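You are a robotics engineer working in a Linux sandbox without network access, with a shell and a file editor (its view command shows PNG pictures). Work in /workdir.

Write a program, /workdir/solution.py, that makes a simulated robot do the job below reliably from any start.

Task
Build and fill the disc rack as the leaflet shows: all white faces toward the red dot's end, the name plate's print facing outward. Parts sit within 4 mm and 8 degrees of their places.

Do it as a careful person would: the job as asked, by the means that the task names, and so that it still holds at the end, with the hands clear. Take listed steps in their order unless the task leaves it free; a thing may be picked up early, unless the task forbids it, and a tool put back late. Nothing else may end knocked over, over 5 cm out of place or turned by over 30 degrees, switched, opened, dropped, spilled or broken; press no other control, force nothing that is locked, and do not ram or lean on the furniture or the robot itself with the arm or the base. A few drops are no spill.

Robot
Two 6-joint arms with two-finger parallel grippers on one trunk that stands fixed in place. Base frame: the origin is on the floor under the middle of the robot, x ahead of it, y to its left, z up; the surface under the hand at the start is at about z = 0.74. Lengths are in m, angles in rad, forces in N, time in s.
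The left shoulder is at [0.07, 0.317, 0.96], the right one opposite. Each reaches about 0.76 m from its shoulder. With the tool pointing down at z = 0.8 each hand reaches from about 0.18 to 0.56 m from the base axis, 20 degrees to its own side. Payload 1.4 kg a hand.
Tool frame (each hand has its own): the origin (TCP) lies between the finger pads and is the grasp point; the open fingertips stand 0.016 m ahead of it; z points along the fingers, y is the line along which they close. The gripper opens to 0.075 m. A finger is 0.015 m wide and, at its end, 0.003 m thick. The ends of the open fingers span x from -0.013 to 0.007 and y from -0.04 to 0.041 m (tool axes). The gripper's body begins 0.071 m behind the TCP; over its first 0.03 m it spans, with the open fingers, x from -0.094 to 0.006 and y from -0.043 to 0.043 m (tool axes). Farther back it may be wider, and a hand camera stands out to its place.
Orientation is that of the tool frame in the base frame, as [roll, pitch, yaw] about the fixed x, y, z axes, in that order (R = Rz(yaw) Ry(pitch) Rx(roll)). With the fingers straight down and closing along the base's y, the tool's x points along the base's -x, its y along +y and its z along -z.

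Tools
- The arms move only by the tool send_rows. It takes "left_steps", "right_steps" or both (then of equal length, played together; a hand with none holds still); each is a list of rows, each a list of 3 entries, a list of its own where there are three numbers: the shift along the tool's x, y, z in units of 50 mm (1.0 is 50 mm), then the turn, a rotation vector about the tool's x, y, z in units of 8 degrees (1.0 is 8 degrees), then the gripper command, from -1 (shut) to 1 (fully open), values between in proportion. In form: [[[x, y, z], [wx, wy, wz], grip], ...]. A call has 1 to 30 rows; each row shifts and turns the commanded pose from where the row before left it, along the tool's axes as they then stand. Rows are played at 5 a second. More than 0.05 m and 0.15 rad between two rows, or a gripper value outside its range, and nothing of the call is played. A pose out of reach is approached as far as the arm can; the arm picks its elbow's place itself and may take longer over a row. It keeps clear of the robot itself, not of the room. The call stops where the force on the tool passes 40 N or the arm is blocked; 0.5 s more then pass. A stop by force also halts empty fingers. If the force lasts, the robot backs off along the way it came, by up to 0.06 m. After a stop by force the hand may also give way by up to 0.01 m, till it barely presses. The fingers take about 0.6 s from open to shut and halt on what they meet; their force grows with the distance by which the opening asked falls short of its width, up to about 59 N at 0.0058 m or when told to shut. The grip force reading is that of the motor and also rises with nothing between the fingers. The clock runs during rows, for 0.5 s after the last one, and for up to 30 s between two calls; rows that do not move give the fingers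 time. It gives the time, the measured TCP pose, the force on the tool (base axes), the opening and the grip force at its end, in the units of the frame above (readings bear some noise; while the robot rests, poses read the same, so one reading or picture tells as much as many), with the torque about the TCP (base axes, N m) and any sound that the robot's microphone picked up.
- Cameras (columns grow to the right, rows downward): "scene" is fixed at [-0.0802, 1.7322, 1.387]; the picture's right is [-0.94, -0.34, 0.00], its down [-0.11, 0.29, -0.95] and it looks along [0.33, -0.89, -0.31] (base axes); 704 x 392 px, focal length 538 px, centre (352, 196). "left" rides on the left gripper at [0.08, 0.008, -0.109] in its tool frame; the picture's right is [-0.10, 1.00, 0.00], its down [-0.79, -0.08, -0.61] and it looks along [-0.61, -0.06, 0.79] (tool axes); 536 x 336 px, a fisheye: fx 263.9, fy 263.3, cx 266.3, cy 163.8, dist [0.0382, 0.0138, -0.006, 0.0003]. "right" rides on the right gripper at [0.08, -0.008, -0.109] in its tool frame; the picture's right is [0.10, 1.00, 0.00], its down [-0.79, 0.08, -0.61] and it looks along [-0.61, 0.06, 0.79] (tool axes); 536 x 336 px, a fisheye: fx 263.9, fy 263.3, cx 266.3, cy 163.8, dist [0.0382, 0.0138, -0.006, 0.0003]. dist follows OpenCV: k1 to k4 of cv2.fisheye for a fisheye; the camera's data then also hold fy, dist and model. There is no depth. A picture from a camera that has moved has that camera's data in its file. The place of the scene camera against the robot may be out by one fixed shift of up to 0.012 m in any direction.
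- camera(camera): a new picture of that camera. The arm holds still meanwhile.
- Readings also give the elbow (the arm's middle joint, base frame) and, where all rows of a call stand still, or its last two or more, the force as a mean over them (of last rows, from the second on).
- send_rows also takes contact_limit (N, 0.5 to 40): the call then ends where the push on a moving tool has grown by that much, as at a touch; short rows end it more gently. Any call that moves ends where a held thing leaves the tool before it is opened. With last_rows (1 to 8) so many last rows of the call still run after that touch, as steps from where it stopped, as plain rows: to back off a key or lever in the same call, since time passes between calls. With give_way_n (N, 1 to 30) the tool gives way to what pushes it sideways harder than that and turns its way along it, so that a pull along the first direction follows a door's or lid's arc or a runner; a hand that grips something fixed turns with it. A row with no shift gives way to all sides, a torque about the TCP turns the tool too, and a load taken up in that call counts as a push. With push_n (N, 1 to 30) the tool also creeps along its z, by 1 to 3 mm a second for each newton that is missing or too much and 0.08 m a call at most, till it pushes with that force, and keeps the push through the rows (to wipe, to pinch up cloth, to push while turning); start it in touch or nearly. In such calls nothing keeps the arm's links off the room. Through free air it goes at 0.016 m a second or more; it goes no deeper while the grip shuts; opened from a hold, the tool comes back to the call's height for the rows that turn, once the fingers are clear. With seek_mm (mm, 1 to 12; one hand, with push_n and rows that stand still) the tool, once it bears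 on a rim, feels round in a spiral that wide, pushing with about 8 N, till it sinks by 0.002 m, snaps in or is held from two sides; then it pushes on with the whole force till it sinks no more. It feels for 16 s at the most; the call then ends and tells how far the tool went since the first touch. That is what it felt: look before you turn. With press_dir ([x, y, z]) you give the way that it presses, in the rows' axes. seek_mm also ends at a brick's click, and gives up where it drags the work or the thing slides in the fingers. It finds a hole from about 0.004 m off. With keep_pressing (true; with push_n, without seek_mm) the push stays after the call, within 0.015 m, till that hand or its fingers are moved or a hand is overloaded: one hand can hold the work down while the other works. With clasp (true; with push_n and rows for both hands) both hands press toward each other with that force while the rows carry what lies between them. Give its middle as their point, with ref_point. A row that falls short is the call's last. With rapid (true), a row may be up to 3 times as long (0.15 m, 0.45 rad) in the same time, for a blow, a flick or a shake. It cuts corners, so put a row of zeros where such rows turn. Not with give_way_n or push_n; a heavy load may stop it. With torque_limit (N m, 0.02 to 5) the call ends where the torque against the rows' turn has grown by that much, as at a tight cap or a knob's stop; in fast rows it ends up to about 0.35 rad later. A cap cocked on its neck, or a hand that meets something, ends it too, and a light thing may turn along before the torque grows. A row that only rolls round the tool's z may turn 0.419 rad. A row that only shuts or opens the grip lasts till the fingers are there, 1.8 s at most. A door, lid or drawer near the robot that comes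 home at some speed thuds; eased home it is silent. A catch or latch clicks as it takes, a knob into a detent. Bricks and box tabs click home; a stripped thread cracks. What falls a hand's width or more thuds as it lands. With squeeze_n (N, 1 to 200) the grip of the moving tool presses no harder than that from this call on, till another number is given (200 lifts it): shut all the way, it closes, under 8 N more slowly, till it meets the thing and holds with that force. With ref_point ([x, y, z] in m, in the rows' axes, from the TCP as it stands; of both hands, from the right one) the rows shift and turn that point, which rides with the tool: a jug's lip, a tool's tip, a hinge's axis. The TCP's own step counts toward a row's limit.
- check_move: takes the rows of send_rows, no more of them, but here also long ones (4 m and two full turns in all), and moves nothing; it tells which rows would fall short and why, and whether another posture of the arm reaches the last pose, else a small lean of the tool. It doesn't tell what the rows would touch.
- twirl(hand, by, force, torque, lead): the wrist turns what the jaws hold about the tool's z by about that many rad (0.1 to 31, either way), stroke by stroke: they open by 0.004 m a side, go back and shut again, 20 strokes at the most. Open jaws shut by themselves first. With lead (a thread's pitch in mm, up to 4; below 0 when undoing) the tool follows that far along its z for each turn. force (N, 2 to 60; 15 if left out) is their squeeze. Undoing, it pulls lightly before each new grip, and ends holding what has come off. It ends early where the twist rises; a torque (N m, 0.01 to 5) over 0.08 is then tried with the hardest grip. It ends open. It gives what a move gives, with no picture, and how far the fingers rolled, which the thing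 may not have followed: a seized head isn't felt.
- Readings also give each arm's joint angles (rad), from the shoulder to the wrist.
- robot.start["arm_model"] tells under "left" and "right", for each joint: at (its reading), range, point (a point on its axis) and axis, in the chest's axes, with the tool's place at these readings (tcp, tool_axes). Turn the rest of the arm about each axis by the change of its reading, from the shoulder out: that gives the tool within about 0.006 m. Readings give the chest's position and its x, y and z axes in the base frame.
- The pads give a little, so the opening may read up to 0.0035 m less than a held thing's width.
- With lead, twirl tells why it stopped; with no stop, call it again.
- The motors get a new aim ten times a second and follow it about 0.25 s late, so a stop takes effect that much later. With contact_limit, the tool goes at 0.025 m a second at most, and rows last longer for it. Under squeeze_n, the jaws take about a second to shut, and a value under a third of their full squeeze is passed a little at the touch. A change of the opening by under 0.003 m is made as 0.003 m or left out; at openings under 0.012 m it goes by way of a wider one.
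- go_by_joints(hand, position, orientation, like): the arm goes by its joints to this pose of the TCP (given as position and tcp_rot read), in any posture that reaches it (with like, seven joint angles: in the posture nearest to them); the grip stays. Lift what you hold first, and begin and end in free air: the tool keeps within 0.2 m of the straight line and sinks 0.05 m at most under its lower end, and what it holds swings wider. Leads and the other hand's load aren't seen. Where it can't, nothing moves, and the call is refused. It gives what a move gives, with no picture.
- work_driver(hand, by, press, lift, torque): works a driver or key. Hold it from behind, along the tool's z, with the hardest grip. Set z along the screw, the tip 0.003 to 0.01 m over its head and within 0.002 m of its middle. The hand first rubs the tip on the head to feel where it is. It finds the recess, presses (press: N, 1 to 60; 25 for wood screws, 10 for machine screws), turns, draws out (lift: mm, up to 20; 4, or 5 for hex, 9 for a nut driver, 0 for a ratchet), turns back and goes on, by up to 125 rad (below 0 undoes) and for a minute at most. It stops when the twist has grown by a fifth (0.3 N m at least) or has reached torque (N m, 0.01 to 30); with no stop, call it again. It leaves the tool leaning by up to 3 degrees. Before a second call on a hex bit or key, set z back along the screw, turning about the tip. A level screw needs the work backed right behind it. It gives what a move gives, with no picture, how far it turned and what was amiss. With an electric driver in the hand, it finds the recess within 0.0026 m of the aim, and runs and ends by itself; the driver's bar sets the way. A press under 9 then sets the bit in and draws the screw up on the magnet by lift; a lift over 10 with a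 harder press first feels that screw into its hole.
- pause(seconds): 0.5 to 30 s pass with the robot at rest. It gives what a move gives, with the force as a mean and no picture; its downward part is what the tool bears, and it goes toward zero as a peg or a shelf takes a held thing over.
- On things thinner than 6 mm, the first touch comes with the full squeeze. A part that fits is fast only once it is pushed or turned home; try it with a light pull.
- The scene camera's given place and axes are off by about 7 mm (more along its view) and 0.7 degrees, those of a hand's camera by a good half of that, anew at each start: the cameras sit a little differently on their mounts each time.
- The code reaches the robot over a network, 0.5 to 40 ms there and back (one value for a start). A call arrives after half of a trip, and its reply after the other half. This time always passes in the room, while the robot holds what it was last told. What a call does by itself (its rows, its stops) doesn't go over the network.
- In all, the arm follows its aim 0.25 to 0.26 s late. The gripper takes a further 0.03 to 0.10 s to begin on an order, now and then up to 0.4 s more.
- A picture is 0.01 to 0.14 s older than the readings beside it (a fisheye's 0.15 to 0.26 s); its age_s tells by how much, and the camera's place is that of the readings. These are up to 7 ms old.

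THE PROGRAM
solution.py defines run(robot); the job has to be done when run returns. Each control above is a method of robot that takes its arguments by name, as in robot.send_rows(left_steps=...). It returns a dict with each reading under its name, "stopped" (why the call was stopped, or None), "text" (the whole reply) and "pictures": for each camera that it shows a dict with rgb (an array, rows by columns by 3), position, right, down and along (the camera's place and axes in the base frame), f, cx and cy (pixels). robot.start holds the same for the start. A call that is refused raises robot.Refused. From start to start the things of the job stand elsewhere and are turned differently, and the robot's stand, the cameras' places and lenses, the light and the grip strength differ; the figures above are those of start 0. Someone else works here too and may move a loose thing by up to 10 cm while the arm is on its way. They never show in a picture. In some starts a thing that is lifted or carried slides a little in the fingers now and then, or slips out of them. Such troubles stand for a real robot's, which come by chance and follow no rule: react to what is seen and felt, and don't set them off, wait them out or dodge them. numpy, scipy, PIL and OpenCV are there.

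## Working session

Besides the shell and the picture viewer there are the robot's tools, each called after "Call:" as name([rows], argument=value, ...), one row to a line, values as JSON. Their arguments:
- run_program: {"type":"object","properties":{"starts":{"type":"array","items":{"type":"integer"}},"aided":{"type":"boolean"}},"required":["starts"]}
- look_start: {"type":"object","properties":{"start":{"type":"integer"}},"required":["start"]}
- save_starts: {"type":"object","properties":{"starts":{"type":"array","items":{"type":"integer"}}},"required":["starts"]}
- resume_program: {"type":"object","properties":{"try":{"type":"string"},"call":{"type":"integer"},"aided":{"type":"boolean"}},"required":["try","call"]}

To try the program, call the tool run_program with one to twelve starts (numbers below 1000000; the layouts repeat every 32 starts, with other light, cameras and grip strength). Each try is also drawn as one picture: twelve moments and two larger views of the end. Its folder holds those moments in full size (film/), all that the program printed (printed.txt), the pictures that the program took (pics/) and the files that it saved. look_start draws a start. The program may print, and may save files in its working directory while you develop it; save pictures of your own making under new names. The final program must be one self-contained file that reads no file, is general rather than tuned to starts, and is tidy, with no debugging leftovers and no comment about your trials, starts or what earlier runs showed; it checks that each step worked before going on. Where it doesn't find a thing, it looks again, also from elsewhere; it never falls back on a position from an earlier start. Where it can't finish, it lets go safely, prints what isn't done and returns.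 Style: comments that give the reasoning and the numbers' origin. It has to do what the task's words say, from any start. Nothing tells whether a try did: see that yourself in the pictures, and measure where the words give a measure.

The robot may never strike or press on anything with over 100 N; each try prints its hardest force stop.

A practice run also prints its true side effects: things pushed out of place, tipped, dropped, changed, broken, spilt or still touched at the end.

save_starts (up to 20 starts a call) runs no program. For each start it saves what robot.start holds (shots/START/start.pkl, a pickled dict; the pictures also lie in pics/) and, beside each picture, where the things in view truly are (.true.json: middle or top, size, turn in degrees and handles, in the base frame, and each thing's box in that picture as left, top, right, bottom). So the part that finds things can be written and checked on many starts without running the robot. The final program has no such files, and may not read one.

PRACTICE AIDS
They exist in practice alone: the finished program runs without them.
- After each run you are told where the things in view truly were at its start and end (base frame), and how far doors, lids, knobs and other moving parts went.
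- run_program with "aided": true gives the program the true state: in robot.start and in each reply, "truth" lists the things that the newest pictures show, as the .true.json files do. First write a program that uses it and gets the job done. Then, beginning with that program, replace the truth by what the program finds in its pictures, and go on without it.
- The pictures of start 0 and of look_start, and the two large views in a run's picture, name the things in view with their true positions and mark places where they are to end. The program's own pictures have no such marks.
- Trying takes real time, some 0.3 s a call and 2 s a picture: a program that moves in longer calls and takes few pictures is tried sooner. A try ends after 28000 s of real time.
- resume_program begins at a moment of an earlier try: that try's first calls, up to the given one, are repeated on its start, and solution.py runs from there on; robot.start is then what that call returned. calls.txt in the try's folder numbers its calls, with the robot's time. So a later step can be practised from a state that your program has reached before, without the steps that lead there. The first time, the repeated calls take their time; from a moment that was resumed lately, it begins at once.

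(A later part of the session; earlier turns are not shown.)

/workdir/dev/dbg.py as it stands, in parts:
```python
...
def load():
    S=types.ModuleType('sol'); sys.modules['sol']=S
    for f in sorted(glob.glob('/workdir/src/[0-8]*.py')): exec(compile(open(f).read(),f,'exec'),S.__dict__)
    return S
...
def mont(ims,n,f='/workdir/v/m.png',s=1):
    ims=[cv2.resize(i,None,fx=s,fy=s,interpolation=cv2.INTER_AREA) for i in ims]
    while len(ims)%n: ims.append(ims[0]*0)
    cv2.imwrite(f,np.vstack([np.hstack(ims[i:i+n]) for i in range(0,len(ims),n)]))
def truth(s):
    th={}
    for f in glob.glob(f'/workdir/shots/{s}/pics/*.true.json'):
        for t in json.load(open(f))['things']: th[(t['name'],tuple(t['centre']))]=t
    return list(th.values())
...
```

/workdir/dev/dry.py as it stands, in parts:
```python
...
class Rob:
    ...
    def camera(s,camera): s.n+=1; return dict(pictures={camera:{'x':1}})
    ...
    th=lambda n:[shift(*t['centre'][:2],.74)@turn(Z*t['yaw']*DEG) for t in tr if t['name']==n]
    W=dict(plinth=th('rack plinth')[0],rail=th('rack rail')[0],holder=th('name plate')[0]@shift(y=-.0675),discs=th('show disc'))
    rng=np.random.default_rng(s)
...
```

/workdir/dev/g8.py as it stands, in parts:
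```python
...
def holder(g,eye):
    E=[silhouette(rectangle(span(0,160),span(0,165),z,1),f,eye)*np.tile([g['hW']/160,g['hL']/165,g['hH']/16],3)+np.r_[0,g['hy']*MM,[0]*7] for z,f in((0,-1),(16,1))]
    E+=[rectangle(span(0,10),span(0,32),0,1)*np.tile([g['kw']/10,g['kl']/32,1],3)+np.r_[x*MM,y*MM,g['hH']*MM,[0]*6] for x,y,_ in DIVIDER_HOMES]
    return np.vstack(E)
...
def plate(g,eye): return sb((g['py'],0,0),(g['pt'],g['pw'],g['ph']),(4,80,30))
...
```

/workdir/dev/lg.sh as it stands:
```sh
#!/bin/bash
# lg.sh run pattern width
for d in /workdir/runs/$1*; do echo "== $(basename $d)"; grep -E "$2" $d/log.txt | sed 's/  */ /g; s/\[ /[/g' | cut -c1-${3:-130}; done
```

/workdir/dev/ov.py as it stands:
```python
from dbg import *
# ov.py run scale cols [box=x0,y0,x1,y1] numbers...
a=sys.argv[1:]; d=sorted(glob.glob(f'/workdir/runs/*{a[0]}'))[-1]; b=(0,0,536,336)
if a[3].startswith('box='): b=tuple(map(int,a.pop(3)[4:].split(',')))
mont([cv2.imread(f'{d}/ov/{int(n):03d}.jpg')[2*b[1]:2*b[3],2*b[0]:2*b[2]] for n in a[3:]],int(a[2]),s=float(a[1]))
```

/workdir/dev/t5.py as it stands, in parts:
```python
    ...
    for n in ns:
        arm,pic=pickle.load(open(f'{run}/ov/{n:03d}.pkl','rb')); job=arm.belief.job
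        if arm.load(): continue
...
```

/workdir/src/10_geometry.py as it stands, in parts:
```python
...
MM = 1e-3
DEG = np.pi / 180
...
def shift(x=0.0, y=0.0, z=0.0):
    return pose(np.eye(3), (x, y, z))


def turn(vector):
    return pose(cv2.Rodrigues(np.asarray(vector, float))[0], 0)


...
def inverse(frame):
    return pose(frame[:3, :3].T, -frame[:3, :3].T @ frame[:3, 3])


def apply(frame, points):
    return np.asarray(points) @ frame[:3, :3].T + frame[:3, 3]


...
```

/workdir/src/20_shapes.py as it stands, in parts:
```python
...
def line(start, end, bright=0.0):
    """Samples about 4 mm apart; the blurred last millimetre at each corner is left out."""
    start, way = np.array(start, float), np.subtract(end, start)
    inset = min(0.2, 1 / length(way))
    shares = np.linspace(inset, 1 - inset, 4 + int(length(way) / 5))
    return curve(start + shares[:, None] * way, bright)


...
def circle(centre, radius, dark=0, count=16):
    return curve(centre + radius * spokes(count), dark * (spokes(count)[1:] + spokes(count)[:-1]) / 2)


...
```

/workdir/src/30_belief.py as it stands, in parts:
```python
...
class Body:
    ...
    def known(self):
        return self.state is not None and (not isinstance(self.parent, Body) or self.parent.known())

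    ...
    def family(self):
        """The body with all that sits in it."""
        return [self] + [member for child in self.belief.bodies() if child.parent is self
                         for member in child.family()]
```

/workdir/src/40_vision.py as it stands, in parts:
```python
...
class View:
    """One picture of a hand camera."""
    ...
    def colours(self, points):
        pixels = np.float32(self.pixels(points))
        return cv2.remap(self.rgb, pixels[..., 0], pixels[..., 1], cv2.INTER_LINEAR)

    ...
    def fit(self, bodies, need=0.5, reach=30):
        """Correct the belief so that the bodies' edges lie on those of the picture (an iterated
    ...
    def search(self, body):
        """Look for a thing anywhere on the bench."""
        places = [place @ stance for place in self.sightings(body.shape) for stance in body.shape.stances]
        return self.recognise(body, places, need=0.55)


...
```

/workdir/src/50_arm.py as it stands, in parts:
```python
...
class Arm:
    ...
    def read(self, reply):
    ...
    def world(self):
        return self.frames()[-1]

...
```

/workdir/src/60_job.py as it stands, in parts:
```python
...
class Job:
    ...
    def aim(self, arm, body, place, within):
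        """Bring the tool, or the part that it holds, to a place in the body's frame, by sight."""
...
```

```bash
cd /workdir && dev/lg.sh 018 'SLID|SHIFTED|plinth is not|holder is not|rail is not' 150 | head -70
```

```text
== 018_start11
220s c191 p69 SLID divider no. 3 [-0.1 3.5 2.6 3.1 -0.1 0.4] pli:0.84 div:0.74 div:0.93
== 018_start12
== 018_start32
== 018_start36
46s c22 p8 SETBACK the rail is not where it was rai:0.00 rai:0.00
258s c215 p73 SHIFTED plinth pli:0.00 pli:0.63
296s c251 p86 SETBACK the plinth is not where it was pli:0.00 pli:0.00
312s c262 p90 SHIFTED plinth pli:0.00 pli:0.76
834s c663 p217 SHIFTED disc no. 2 dis:0.00 dis:0.84
840s c672 p220 SHIFTED disc no. 2 dis:0.64 dis:0.78
== 018_start38
724s c587 p193 SHIFTED disc no. 3 dis:0.62 dis:0.74
== 018_start39
28s c12 p5 SHIFTED rail rai:0.00 rai:0.78
141s c116 p42 SLID divider no. 3 [0.2 2.1 6.1 -8.4 0. 0.1] pli:0.79 pli:0.00 div:0.67 div:0.91
172s c143 p52 SETBACK the plinth is not where it was pli:0.00 pli:0.00
194s c155 p56 SETBACK the plinth is not where it was pli:0.00 pli:0.00
216s c167 p60 SETBACK the plinth is not where it was pli:0.00 pli:0.00
238s c179 p64 SETBACK the plinth is not where it was pli:0.00 pli:0.00
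261s c191 p68 SETBACK the plinth is not where it was pli:0.00 pli:0.00
284s c203 p72 SETBACK the plinth is not where it was pli:0.00 pli:0.00
339s c229 p80 SETBACK the plinth is not where it was pli:0.00 pli:0.00
== 018_start40
== 018_start41
60s c34 p10 SETBACK the rail is not where it was rai:0.00 rai:0.00
72s c40 p12 SETBACK the rail is not where it was rai:0.00 rai:0.00
102s c54 p16 SETBACK the rail is not where it was rai:0.00 rai:0.00
113s c60 p18 SETBACK the rail is not where it was rai:0.00 rai:0.00
124s c66 p20 SETBACK the rail is not where it was rai:0.00 rai:0.00
134s c72 p22 SETBACK the rail is not where it was rai:0.00 rai:0.00
145s c78 p24 SETBACK the rail is not where it was rai:0.00 rai:0.00
== 018_start45
235s c207 p69 SHIFTED plinth pli:0.00 pli:0.70
276s c241 p81 SHIFTED plinth pli:0.65 pli:0.76
470s c413 p140 SETBACK the plinth is not where it was pli:0.00 pli:0.00
== 018_start49
== 018_start51
49s c38 p15 SHIFTED plinth pli:0.66 pli:0.85
== 018_start52
```

```bash
cd /workdir && grep -E " p(7|8|9|10|72|73|74|85|86|87|89|90) " runs/018_start36/log.txt | sed 's/  */ /g' | cut -c1-200; grep -E " p(139|140|141|68|69) " runs/018_start45/log.txt | sed 's/  */ /g'| cut -c1-200;  cd dev; python - <<'EOF'
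from dbg import *
L=[('36',7),('36',8),('36',73),('36',86),('45',69),('45',140)]
mont([cv2.imread(f'/workdir/runs/018_start{r}/ov/{n:03d}.jpg') for r,n in L],2,s=.62)
EOF
```

```text
36s c18 p7 stock 0 discs lost rig:0.96 pli:0.87 pli:0.96 pli:0.65 pli:0.96 hol:0.86 rai:0.89 dis:1.00 dis:0.89 dis:1.00 dis:0.00 dis:0.96 dis:1.00 dis:1.00 dis:0.00
36s c18 p7 PLAN rail left 0.49 left 0.5 9 9 
46s c22 p8 SETBACK the rail is not where it was rai:0.00 rai:0.00
51s c25 p9 stock 0 discs lost lef:0.94 pli:0.98 hol:0.80 rai:0.94 rai:0.94 rai:0.94 rai:0.75 dis:0.98 dis:0.00 dis:0.73 dis:1.00 dis:0.72 dis:0.74 dis:0.85 dis:0.96
51s c25 p9 PLAN rail left 0.49 left 0.48 9 9 
58s c28 p10 aim rail [-1.2 2.8 -0.7 -0.1 0.3 -0.4] rai:0.92
254s c213 p72 aim rail [0.7 0.5 1. 0.8 0.1 0.1] pli:0.87 div:0.83
258s c215 p73 SHIFTED plinth pli:0.00 pli:0.63
258s c215 p73 A divider no. 6 [-0.54 2.11 -2.21] [-1.91 0.42 0.84] [-9.2 1. 7.2] [ 0.78 -0. -0.54] div:0.81
261s c219 p74 aim rail [-1. -1.2 -0.2 0. -0.4 0.3] pli:0.87 div:0.89
292s c249 p85 aim rail [1.4 0.5 0.3 0.6 0.1 0.3] pli:0.87 div:0.87
296s c251 p86 SETBACK the plinth is not where it was pli:0.00 pli:0.00
300s c254 p87 stock 0 discs lost pli:0.00 pli:0.88 pli:0.00 pli:0.64 hol:0.77 dis:0.00 dis:0.91 dis:0.70 dis:0.98 dis:0.77 dis:0.75 dis:0.70 dis:0.00
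300s c254 p87 PLAN divider no. 7 left 0 left 0.6 11 11 
308s c260 p89 aim rail [1.5 0.5 0.6 0.4 0.6 0.2] pli:0.85 div:0.90
312s c262 p90 SHIFTED plinth pli:0.00 pli:0.76
312s c262 p90 A divider no. 7 [ 0.15 1.96 -2.07] [-2.94 -0.12 -0.19] [-8.4 2.1 7.8] [ 0.43 0.09 -0.67] div:0.89
232s c205 p68 aim rail [-3.8 -1.3 -0.2 0.2 -0.7 -0.1] pli:0.82 div:0.85
235s c207 p69 SHIFTED plinth pli:0.00 pli:0.70
235s c207 p69 A divider no. 4 [ 4.76 2.82 -1.82] [-2.8 0.98 -0.21] [-8.3 1.7 4.4] [ 0.26 -0.01 -0.68] div:0.85
466s c411 p139 aim rail [-0.2 -0.5 -0.3 0.4 1. 0.3] pli:0.78 pli:0.00 div:0.87
470s c413 p140 SETBACK the plinth is not where it was pli:0.00 pli:0.00
474s c416 p141 stock 1 discs lost pli:0.00 pli:0.80 pli:0.00 pli:0.56 hol:1.00 dis:0.00 dis:0.83 dis:0.72 dis:0.78 dis:0.72 dis:0.67 dis:0.84 dis:0.00 dis:0.00 dis:0.00 dis:0.00 dis:0.00 dis:0.00 dis:
474s c416 p141 PLAN divider no. 7 left 0 left 0.77 12 12 
```

View /workdir/v/m.png

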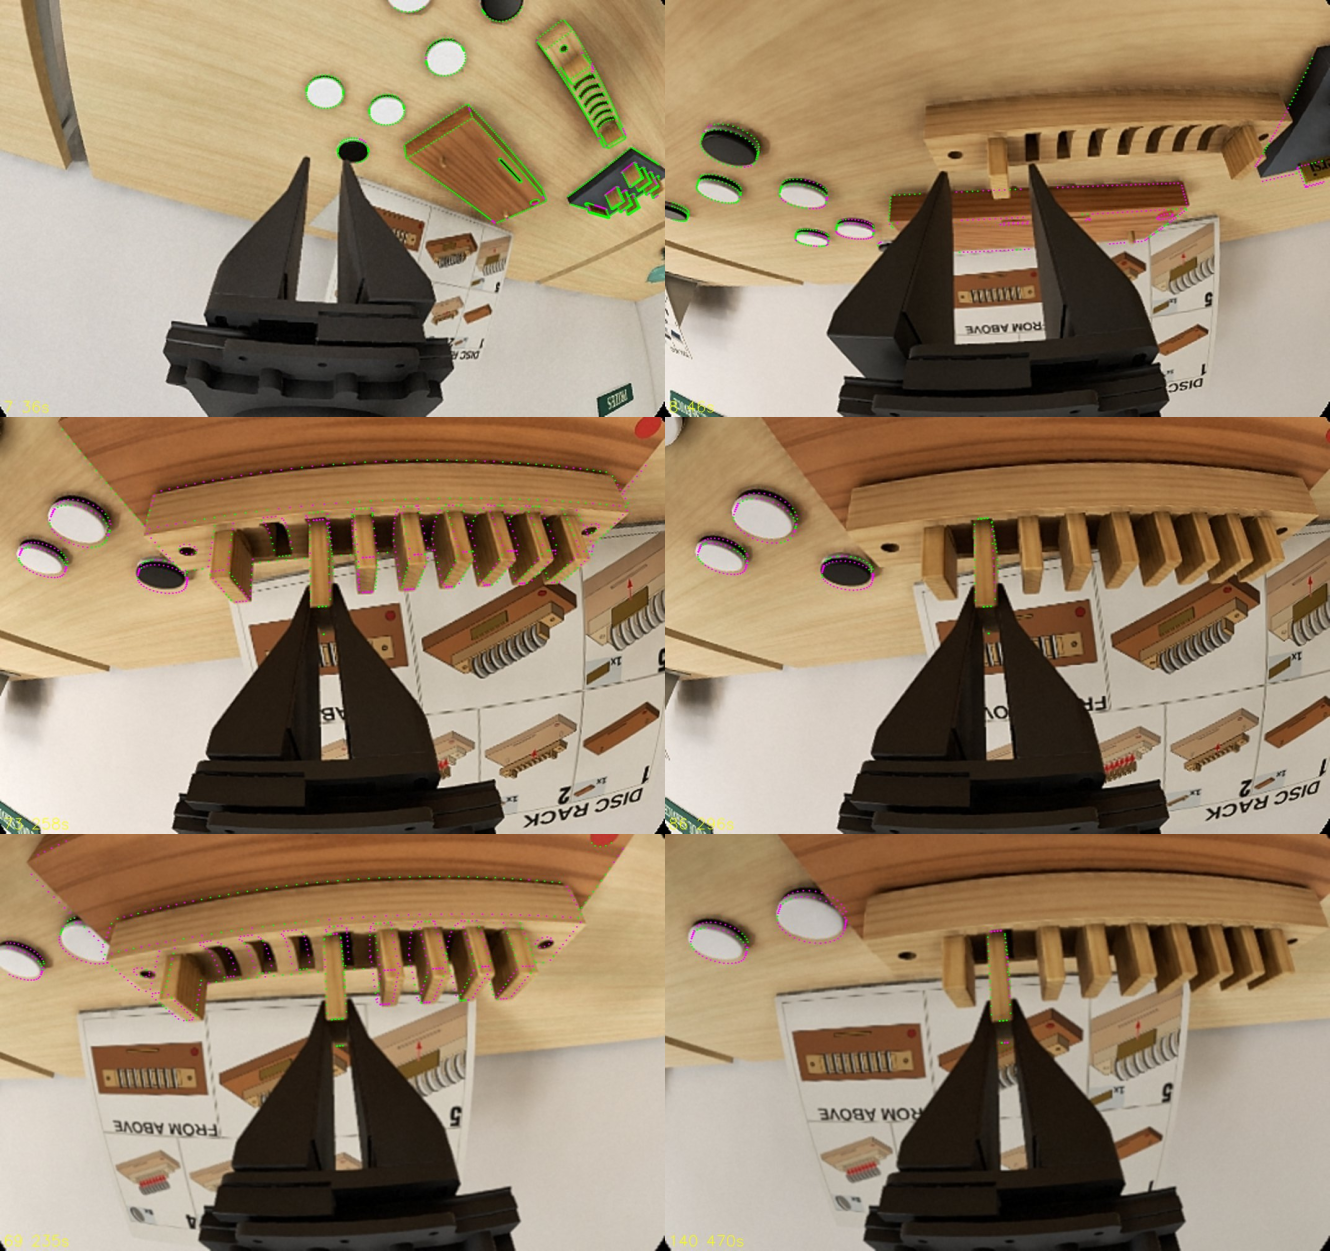

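```bash
cd /workdir/dev && cat > seq.py <<'EOF'
import re,glob,sys,numpy as np
num=lambda s:[float(x) for x in re.findall(r'-?\d+\.?\d*',s)]
A=[];P=[]
for d in sorted(glob.glob(f'/workdir/runs/{sys.argv[1]}*')):
    seq={};aim=None
    for l in open(d+'/log.txt'):
        b=re.findall(r'\[([^\]]*)\]',l)
        if ' aim ' in l: aim=num(b[0])
        m=re.search(r' A (divider no. \d|name plate)',l)
        if m: a=num(b[0]); seq.setdefault(m[1],[]).append((aim[1],*a))
    s=''
    for k,v in seq.items():
        s+=' |'+' '.join('%+.1f'%x[1]+('' if x[3]>-3.5 else '*') for x in v[:12])
        P+=[(a[1],b[1]) for a,b in zip(v,v[1:])]; A+=v
    print(d[-2:],s)
P=np.array(P);A=np.array(A); print('slope next~prev',np.polyfit(*P.T,1), 'sd',A[:,1].std())
for lo in np.arange(0,2,.25):
    m=(abs(A[:,1])>=lo)&(abs(A[:,1])<lo+.25); print(lo,m.sum(),(A[m,3]<-3.5).sum(),end='; ')
EOF
python seq.py 018; grep -E "divider no. 7|aim rail" ../runs/018_start52/log.txt | awk '/PLAN divider no. 7/{f=1} f' | sed 's/  */ /g' | cut -c1-150 | head -14
```

```text
11  |+0.4* |+1.4 -0.7 +0.4 -1.1 +0.2 +1.4 -1.6 +0.2* |-0.2 +0.3 +0.1* +0.7 +0.1* +1.9 +0.2* |+0.8 -0.1* |+2.3 +0.1* |+0.3 +1.0 +3.2 +0.3 -0.1* |+0.4 +1.6 +1.2 +0.2*
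12  |-0.5* |-0.0* |-0.4* |-0.1* |-0.2* |+0.0* |-0.0* |+0.5*
32  |-0.1* |+0.1* |+0.1* |+0.6 -0.0* |-0.0* |+0.8 -0.1* |-0.3* |-0.1*
241s c209 p71 PLAN divider no. 7 left 0.74 left 0.74 12 12 
246s c212 p72 aim divider no. 7 [3.1 0.6 2.6 0.3 0.6 0.3] hol:0.86
247s c214 p73 aim divider no. 7 [ 0.8 -0.4 0.7 -0. 0.1 -0.2] hol:0.84
249s c216 p74 aim divider no. 7 [ 0.8 0.2 0.2 -0.2 -0.1 -0.3] hol:0.84
256s c222 p75 aim rail [-1.6 -0.7 0.4 0.3 -0.2 -0.4] pli:0.86 div:0.94
259s c225 p76 aim rail [-1.1 -0.7 -2.5 -0. -0.3 0.2] pli:0.83 div:0.87
261s c228 p77 aim rail [ 0.4 -1.7 -0.5 0.5 -0. 0.1] pli:0.85 div:0.82
262s c230 p78 aim rail [ 0.5 -1.7 -0.1 0.5 0.2 0.3] pli:0.84 div:0.85
264s c232 p79 aim rail [ 1.1 0.4 0.4 -0.1 0.2 -0.1] pli:0.85 div:0.91
267s c234 p80 A divider no. 7 [ 3.07 -0.02 -0.63] [-0.75 0.18 -1.08] [-8.8 2.7 3.9] [ 0.4 -0.02 -0.77] pli:0.87 div:0.83
270s c238 p81 aim rail [-1.9 0.3 -0.5 0.1 -0.2 0.3] pli:0.86 div:0.85
274s c240 p82 A divider no. 7 [ 1.71 4.29 -0.58] [-1.44 0.02 -0.96] [-8. 2.7 2.1] [-0.36 0.07 0.18] pli:0.88 div:0.86
277s c244 p83 aim rail [-0.6 -1. 0.4 0.3 0. 0.1] pli:0.85 div:0.83
281s c246 p84 A divider no. 7 [ 1.3 5.33 -0.63] [-1.41 -0.18 -0.78] [-8.3 2.4 4.1] [-0.31 0.07 0.25] pli:0.87 div:0.75Traceback (most recent call last):
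  File "/workdir/dev/seq.py", line 8, in <module>
    if ' aim ' in l: aim=num(b[0])
                             ~^^^
IndexError: list index out of range
```

```bash
cd /workdir/dev && sed -i "s/if ' aim ' in l:/if ' aim ' in l and b:/" seq.py && python seq.py 018 | tail -11; for r in 11 12 32 36 38 45 49 51 52; do c=$(grep -m1 "A divider no. 6" ../runs/018_start$r/log.txt | awk '{print $2}' | tr -d c); echo $r $(grep " c$((c-1)) " ../runs/018_start$r/moves.txt | cut -d'}' -f2) $(grep -m1 "PLAN divider no. 6" ../runs/018_start$r/log.txt | cut -d' ' -f8-); done; grep -E " c(231|233|235|236|237|239) " ../runs/018_start52/moves.txt
```

```text
36  |-0.0* |+0.1* |-0.0* |-0.7 +0.5* |+0.3* |-0.5 +0.5* |+0.1 +0.8 +0.3 +0.3* |+0.8 +0.5*
38  |+0.1* |+0.5 -0.0* |+0.5* |+0.6* |+0.5* |+0.5* |-0.6 +0.8*
39  |+0.1* |-0.4* |+0.0* -1.0 -1.7 +0.3
40 
41 
45  |+2.1 +0.6 +0.3 -0.2* |-0.7* |-0.2* |-0.3 +4.8 +2.0 +1.4 +1.0 +2.1 +2.7 +0.6 +3.3 -0.7* |+1.6 -0.1* |+1.8 +1.4 +2.5 +0.6 +0.7 +4.9 +3.2 +2.7 +3.2 -0.5* |-0.2* |+0.9 +1.0 -0.4*
49  |+0.3* |+0.9 +3.6 +0.2* |+0.4* |+0.2* |+0.2* |+2.0 +2.9 +3.0 +2.2 +0.0* |+0.1*
51  |+0.1* |-0.4 -3.2 -0.3* |-1.8 -2.3 -0.2* |+0.3 -0.1* |-0.3* |+0.1* |-0.5 -0.3* |+1.9 +1.9 -0.2*
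52  |+0.3* |+0.6* |-0.2* |+0.2* |+0.2* |+0.2* |+3.1 +1.7 +1.3 +1.1 +2.3 +3.3 +2.4 +0.5 +2.4 +0.3 -1.4 +0.1
slope next~prev [0.33203504 0.60706078] sd 1.2754883580898422
0.0 48 43; 0.25 31 18; 0.5 23 11; 0.75 8 1; 1.0 8 0; 1.25 6 0; 1.5 5 0; 1.75 8 0; 11 [589.9 238. 836.3] [-7.3 52.7 47.7 56.1 -3.6 -6.6] [-8.5 0.3 3. ] 6.9 left 0.53 left 0.39 9 9
12 [469.1 344.1 825.8] [ 5.7 42.1 68. 65.2 3.1 16. ] [-5.8 -0.3 0.2] 6.9 left 0.12 left 0.08 6 6
32 [509.5 180.8 841.1] [-15.1 46.2 57.1 64.3 -0.7 -0.2] [-6.3 1.3 8.4] 7.0 left 0.04 left 0.03 22 22
36 [621. 170.1 831.1] [-12.5 57.4 42.2 49.7 2.2 1.8] [-9.2 1. 7.2] 7.0 left 0.65 left 0.6 11 11
38 [476.9 132.7 825.9] [-20.1 52.4 49.7 74.5 -0.5 -20.2] [-7.1 3.2 0.3] 7.0 left 0.1 left 0.11 6 6
45 [613.4 117.4 832.5] [-19.5 60.9 34.9 55. -8.9 -17.7] [-7.8 2.6 3.4] 7.0 left 0.61 left 0.88 11 11
49 [487.6 74.9 832.3] [-27. 53.3 45.9 72.8 -8.3 -44.1] [-5.2 1.8 10.1] 7.0 left 0.21 left 0.28 7 7
51 [495.7 146.2 829.2] [-18.3 53.7 46.3 74.8 -2. -19.4] [-8.2 1.8 -0.6] 6.9 left 0.08 left 0.09 22 22
52 [608.4 133. 820.5] [-18.1 60.8 37.4 54.2 -6.4 -9.2] [-8. 1.4 0. ] 6.9 left 0.64 left 0.79 11 11
263.5 c231 left 2 {} [600.9 111.2 832.6] [-21.7  45.5  71.3  17.9 -11.   -9.4] [ 7.3 -2.3 -2.2] 6.9
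267.1 c233 left 14 {} [606.5 110.5 827.5] [-20.6  55.3  48.2  43.1  -7.9 -10.1] [-8.8  2.7  3.9] 6.9
268.4 c235 left 2 {} [605.8 110.6 838.4] [-20.7  54.8  46.3  45.8  -8.  -10.2] [ 1.1 -1.8 -2.9] 6.9
269.5 c236 left 3 {} [600.  110.9 831.1] [-21.7  45.8  70.7  19.  -11.  -10. ] [ 5.6 -2.9 -1.2] 6.9
270.4 c237 left 2 {} [599.9 112.3 829.8] [-21.7  45.7  71.3  18.2 -11.3  -9.8] [ 5.5 -2.5 -0.4] 6.9
274.0 c239 left 14 {} [609.1 111.5 827.8] [-20.7  55.4  48.2  42.5  -8.9 -10.1] [-8.   2.7  2.1] 6.9
```

```bash
cd /workdir && grep -E " p(6[4-9]|7[0-7]) " runs/018_start11/log.txt | sed 's/  */ /g' | cut -c1-170;  cd dev; python ov.py 018_start11 1.1 6 box=220,70,310,200 66 67 68 69 70 71
```

```text
209s c179 p64 A divider no. 3 [-0.17 2.13 -0.42] [-1.21 -0.63 1.13] [-9.2 0.1 8.8] [-0.71 -0.28 -0.35] pli:0.85 div:0.91
211s c182 p65 aim rail [-1.5 -1.4 -0.6 0.4 -0.9 0.2] pli:0.86 div:0.91
213s c184 p66 aim rail [-1. -1.2 0.3 0.2 0.1 0.1] pli:0.84 div:0.90
215s c187 p67 aim rail [ 3.9 -0. 2.9 0.4 0.9 -0.5] pli:0.86 div:0.89
216s c189 p68 aim rail [-0.1 0.4 -1.3 -0.5 -0.5 -0. ] pli:0.86 div:0.98
220s c191 p69 SLID divider no. 3 [-0.1 3.5 2.6 3.1 -0.1 0.4] pli:0.84 div:0.74 div:0.93
220s c191 p69 A divider no. 3 [ 0.34 -2.85 2.14] [ 0.99 -0.38 0.84] [-7.6 -0.3 7.9] [0. 0. 0.] 
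223s c195 p70 aim rail [-4.3 0.2 2.8 0. -3.5 -0.1] pli:0.84 div:0.76
224s c197 p71 aim rail [ 1.7 0.6 0.4 0.5 4.4 -0.1] pli:0.86 div:0.91
226s c200 p72 aim rail [ 0.5 1.5 -0.3 -0.1 -0.2 0.1] pli:0.86 div:0.75 div:0.00
228s c202 p73 aim rail [-0.7 0.9 -0.8 0. -0.3 0.1] pli:0.86 div:0.78
231s c204 p74 A divider no. 3 [ 0.13 -4.2 -8.6 ] [2.68 0.36 0.45] [-9.1 0. 0.4] [-0.07 -0.11 0.09] pli:0.84 div:0.88
233s c206 p75 C divider no. 3 [ -0.01 -4.33 -15.02] [0.98 0.14 0.35] [-9.3 -0.1 4.9] [-0.04 -0.03 0.01] pli:0.83 div:0.86
235s c208 p76 C divider no. 3 [ -0.06 -4.3 -15.17] [0.83 0.1 0.22] [ 2. -0.6 11.7] [-0.05 -0.05 0.05] pli:0.83 div:0.89
236s c210 p77 C divider no. 3 [ -0.18 -4.09 -15.2 ] [0.44 0.07 0.04] [-10.5 0.2 12.6] [-0.09 -0.03 -0.02] pli:0.84 div:0.91
```

View /workdir/v/m.png

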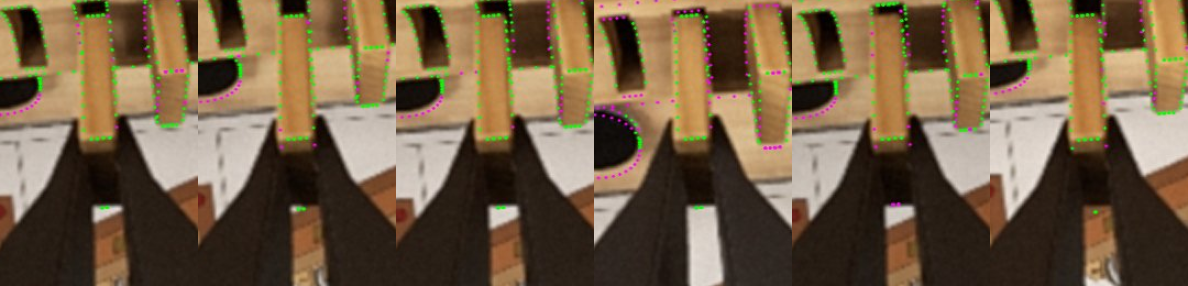

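```bash
cd /workdir/dev && cat > lay2.py <<'EOF'
from dbg import *
S=load(); from sol import *
def draw(s):
    im=np.full((200,260,3),255,np.uint8); P=lambda p:(int(150-p[1]*200),int(190-p[0]*220*200/220))
    for sd in(1,-1):
        cv2.circle(im,P((.06,.3*sd)),3,0,-1); cv2.circle(im,P((.06,.3*sd)),100,(200,200,200)); cv2.circle(im,P((.06,.3*sd)),130,(200,200,255))
    for t in truth(s):
        T=shift(*t['centre'])@turn(Z*t['yaw']*DEG); n=t['name']
        if n=='show disc': cv2.circle(im,P(t['centre']),4,0,-1); continue
        if n=='name plate': T=T@shift(y=-.0675)
        h={'rack plinth':(.14,.055),'rack rail':(.118,.02),'name plate':(.08,.082)}.get(n)
        if h:
            cv2.polylines(im,[np.array([P(apply(T,(a*h[0],b*h[1],0))) for a,b in((1,1),(1,-1),(-1,-1),(-1,1))])],True,(0,0,0))
            if n!='rack rail': y=-.042 if 'plin' in n else .0675; cv2.line(im,P(apply(T,(-.04,y,0))),P(apply(T,(.04,y,0))),(0,0,255),2)
    cv2.putText(im,str(s),(2,12),0,.45,0); return im
mont([draw(int(s)) for s in sys.argv[1:]],5)
EOF
python lay2.py $(seq 2 21)
```

```text
(no output)
```

View /workdir/v/m.png

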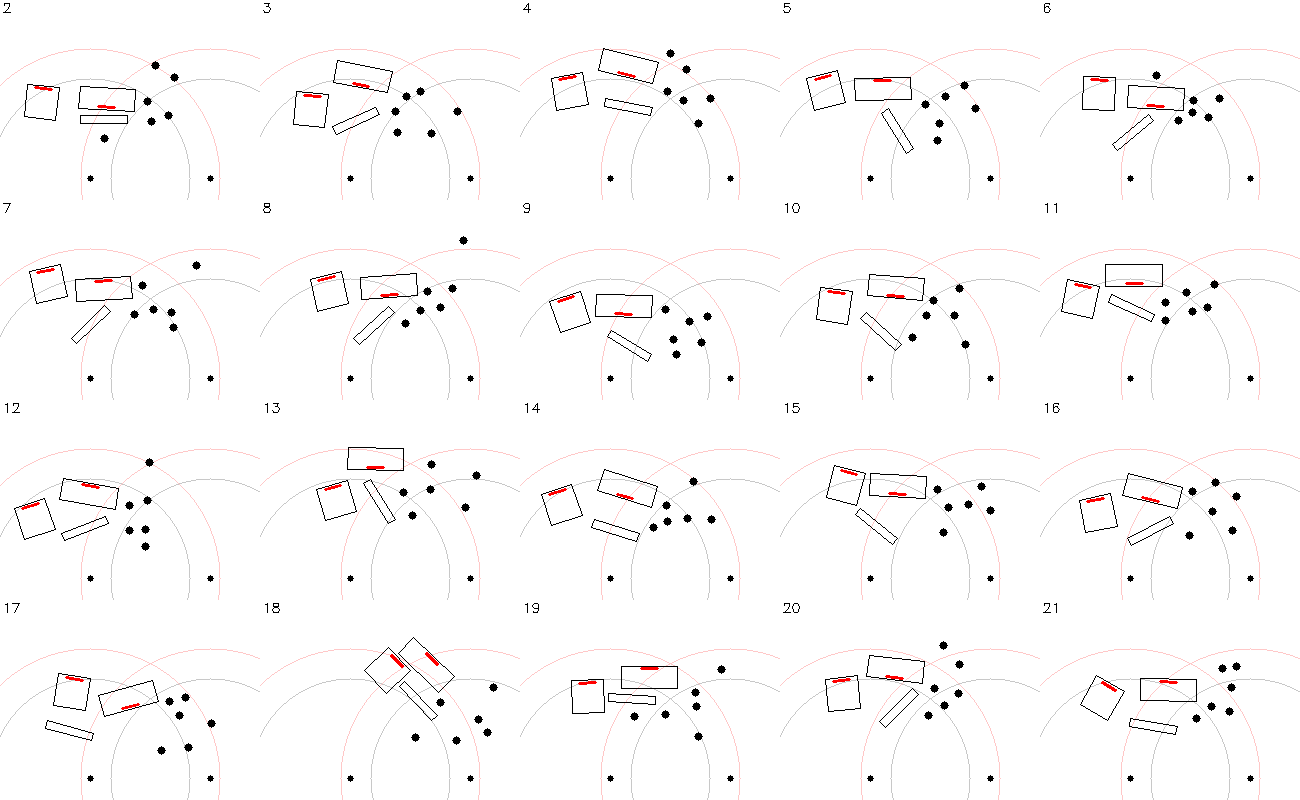

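```bash
cd /workdir/dev && python dry.py -v 18 2>&1 | cut -c1-150 | uniq | head -30; python - <<'EOF'
from dbg import *
for t in truth(18):
    if t['name']!='divider': print(t['name'],t['centre'],t['yaw'])
mont([cv2.imread(f'/workdir/shots/18/pics/000_scene.png')],1,s=1)
EOF
```

```text
    PLAN rail left 0.94 left 0.95 13 13
    PLAN divider no. 1 left 1.04 left 1.08 14 14
    PLAN divider no. 2 left 1.14 left 1.07 15 15
    PLAN divider no. 3 left 1.13 left 1.07 15 15
    PLAN divider no. 4 left 1.12 left 1.07 15 15
    PLAN divider no. 5 left 1.14 left 1.08 31 31
    PLAN divider no. 6 left 1.13 left 1.18 15 15
    PLAN divider no. 7 left 1.12 left 1.48 15 15
    PLAN disc no. 7 left 0.25 right 0.91 13 0
    RELAY disc no. 8 right
    PLAN disc no. 8 left 0.12 right 0.88 5 0
    RELAY disc no. 6 right
    PLAN disc no. 6 left 0.12 right 1.65 5 2
Trying again, as the place of the disc no. 5 is out of reach.
18 420s 117 pictures, cpu 9 the disc no. 5 could not be put in
rack plinth [0.625, -0.082, 0.761] 46.0
rack rail [0.445, -0.042, 0.764] -136.0
name plate [0.644, 0.064, 0.761] -136.0
show disc [0.286, -0.388, 0.745] -125.0
show disc [0.247, -0.232, 0.745] -151.0
show disc [0.261, -0.029, 0.745] 28.0
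show disc [0.436, -0.153, 0.745] -134.0
show disc [0.354, -0.343, 0.745] -159.0
show disc [0.514, -0.416, 0.745] -131.0
```

View /workdir/v/m.png

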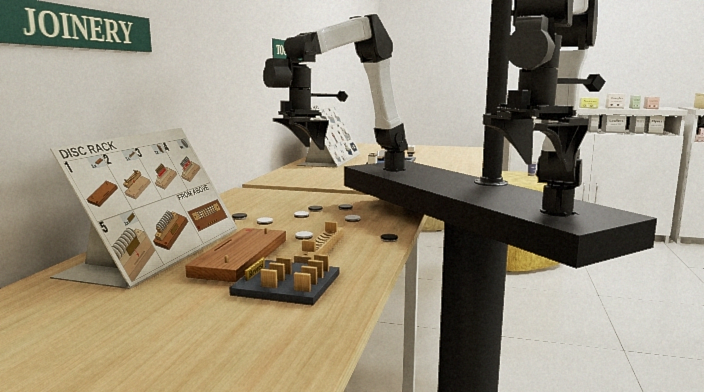

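```bash
cd /workdir/dev && cat > t4.py <<'EOF'
from dbg import *
import re
S=load(); from sol import *
ims=[]
for r in ('12','32','36','45','51'):
    run=f'/workdir/runs/018_start{r}'; L=open(run+'/log.txt').read()
    ns=[int(re.findall(r' p(\d+) aim divider no. 7',L)[k]) for k in(0,-1)]+[int(re.findall(r' p(\d+) aim name',L)[0]),3,4]
    for n in ns:
        arm,pic=pickle.load(open(f'{run}/ov/{n:03d}.pkl','rb')); job=arm.belief.job
        v=View(arm.camera,pic)
        if n==3: v.fit([arm.hand]); v.search(job.plinth); v.search(job.holder)
        if not job.holder.known(): ims.append(ims[0]*0); continue
        v.fit(job.holder.family()); P=job.plate.world(); e=apply(inverse(P),arm.camera.world()[:3,3]); sd=np.sign(e[0])
        z,y=np.mgrid[18:-18:108j,-44*sd:44*sd:264j]
        im=v.colours(apply(P,np.dstack([0*y+2*sd,y,z])*MM))[:,:,::-1].astype(np.uint8).copy(); cv2.putText(im,str((e*1e3).astype(int)),(2,104),0,.4,(255,255,255)); ims.append(im)
mont(ims,5)
EOF
python t4.py
```

```text
(no output)
```

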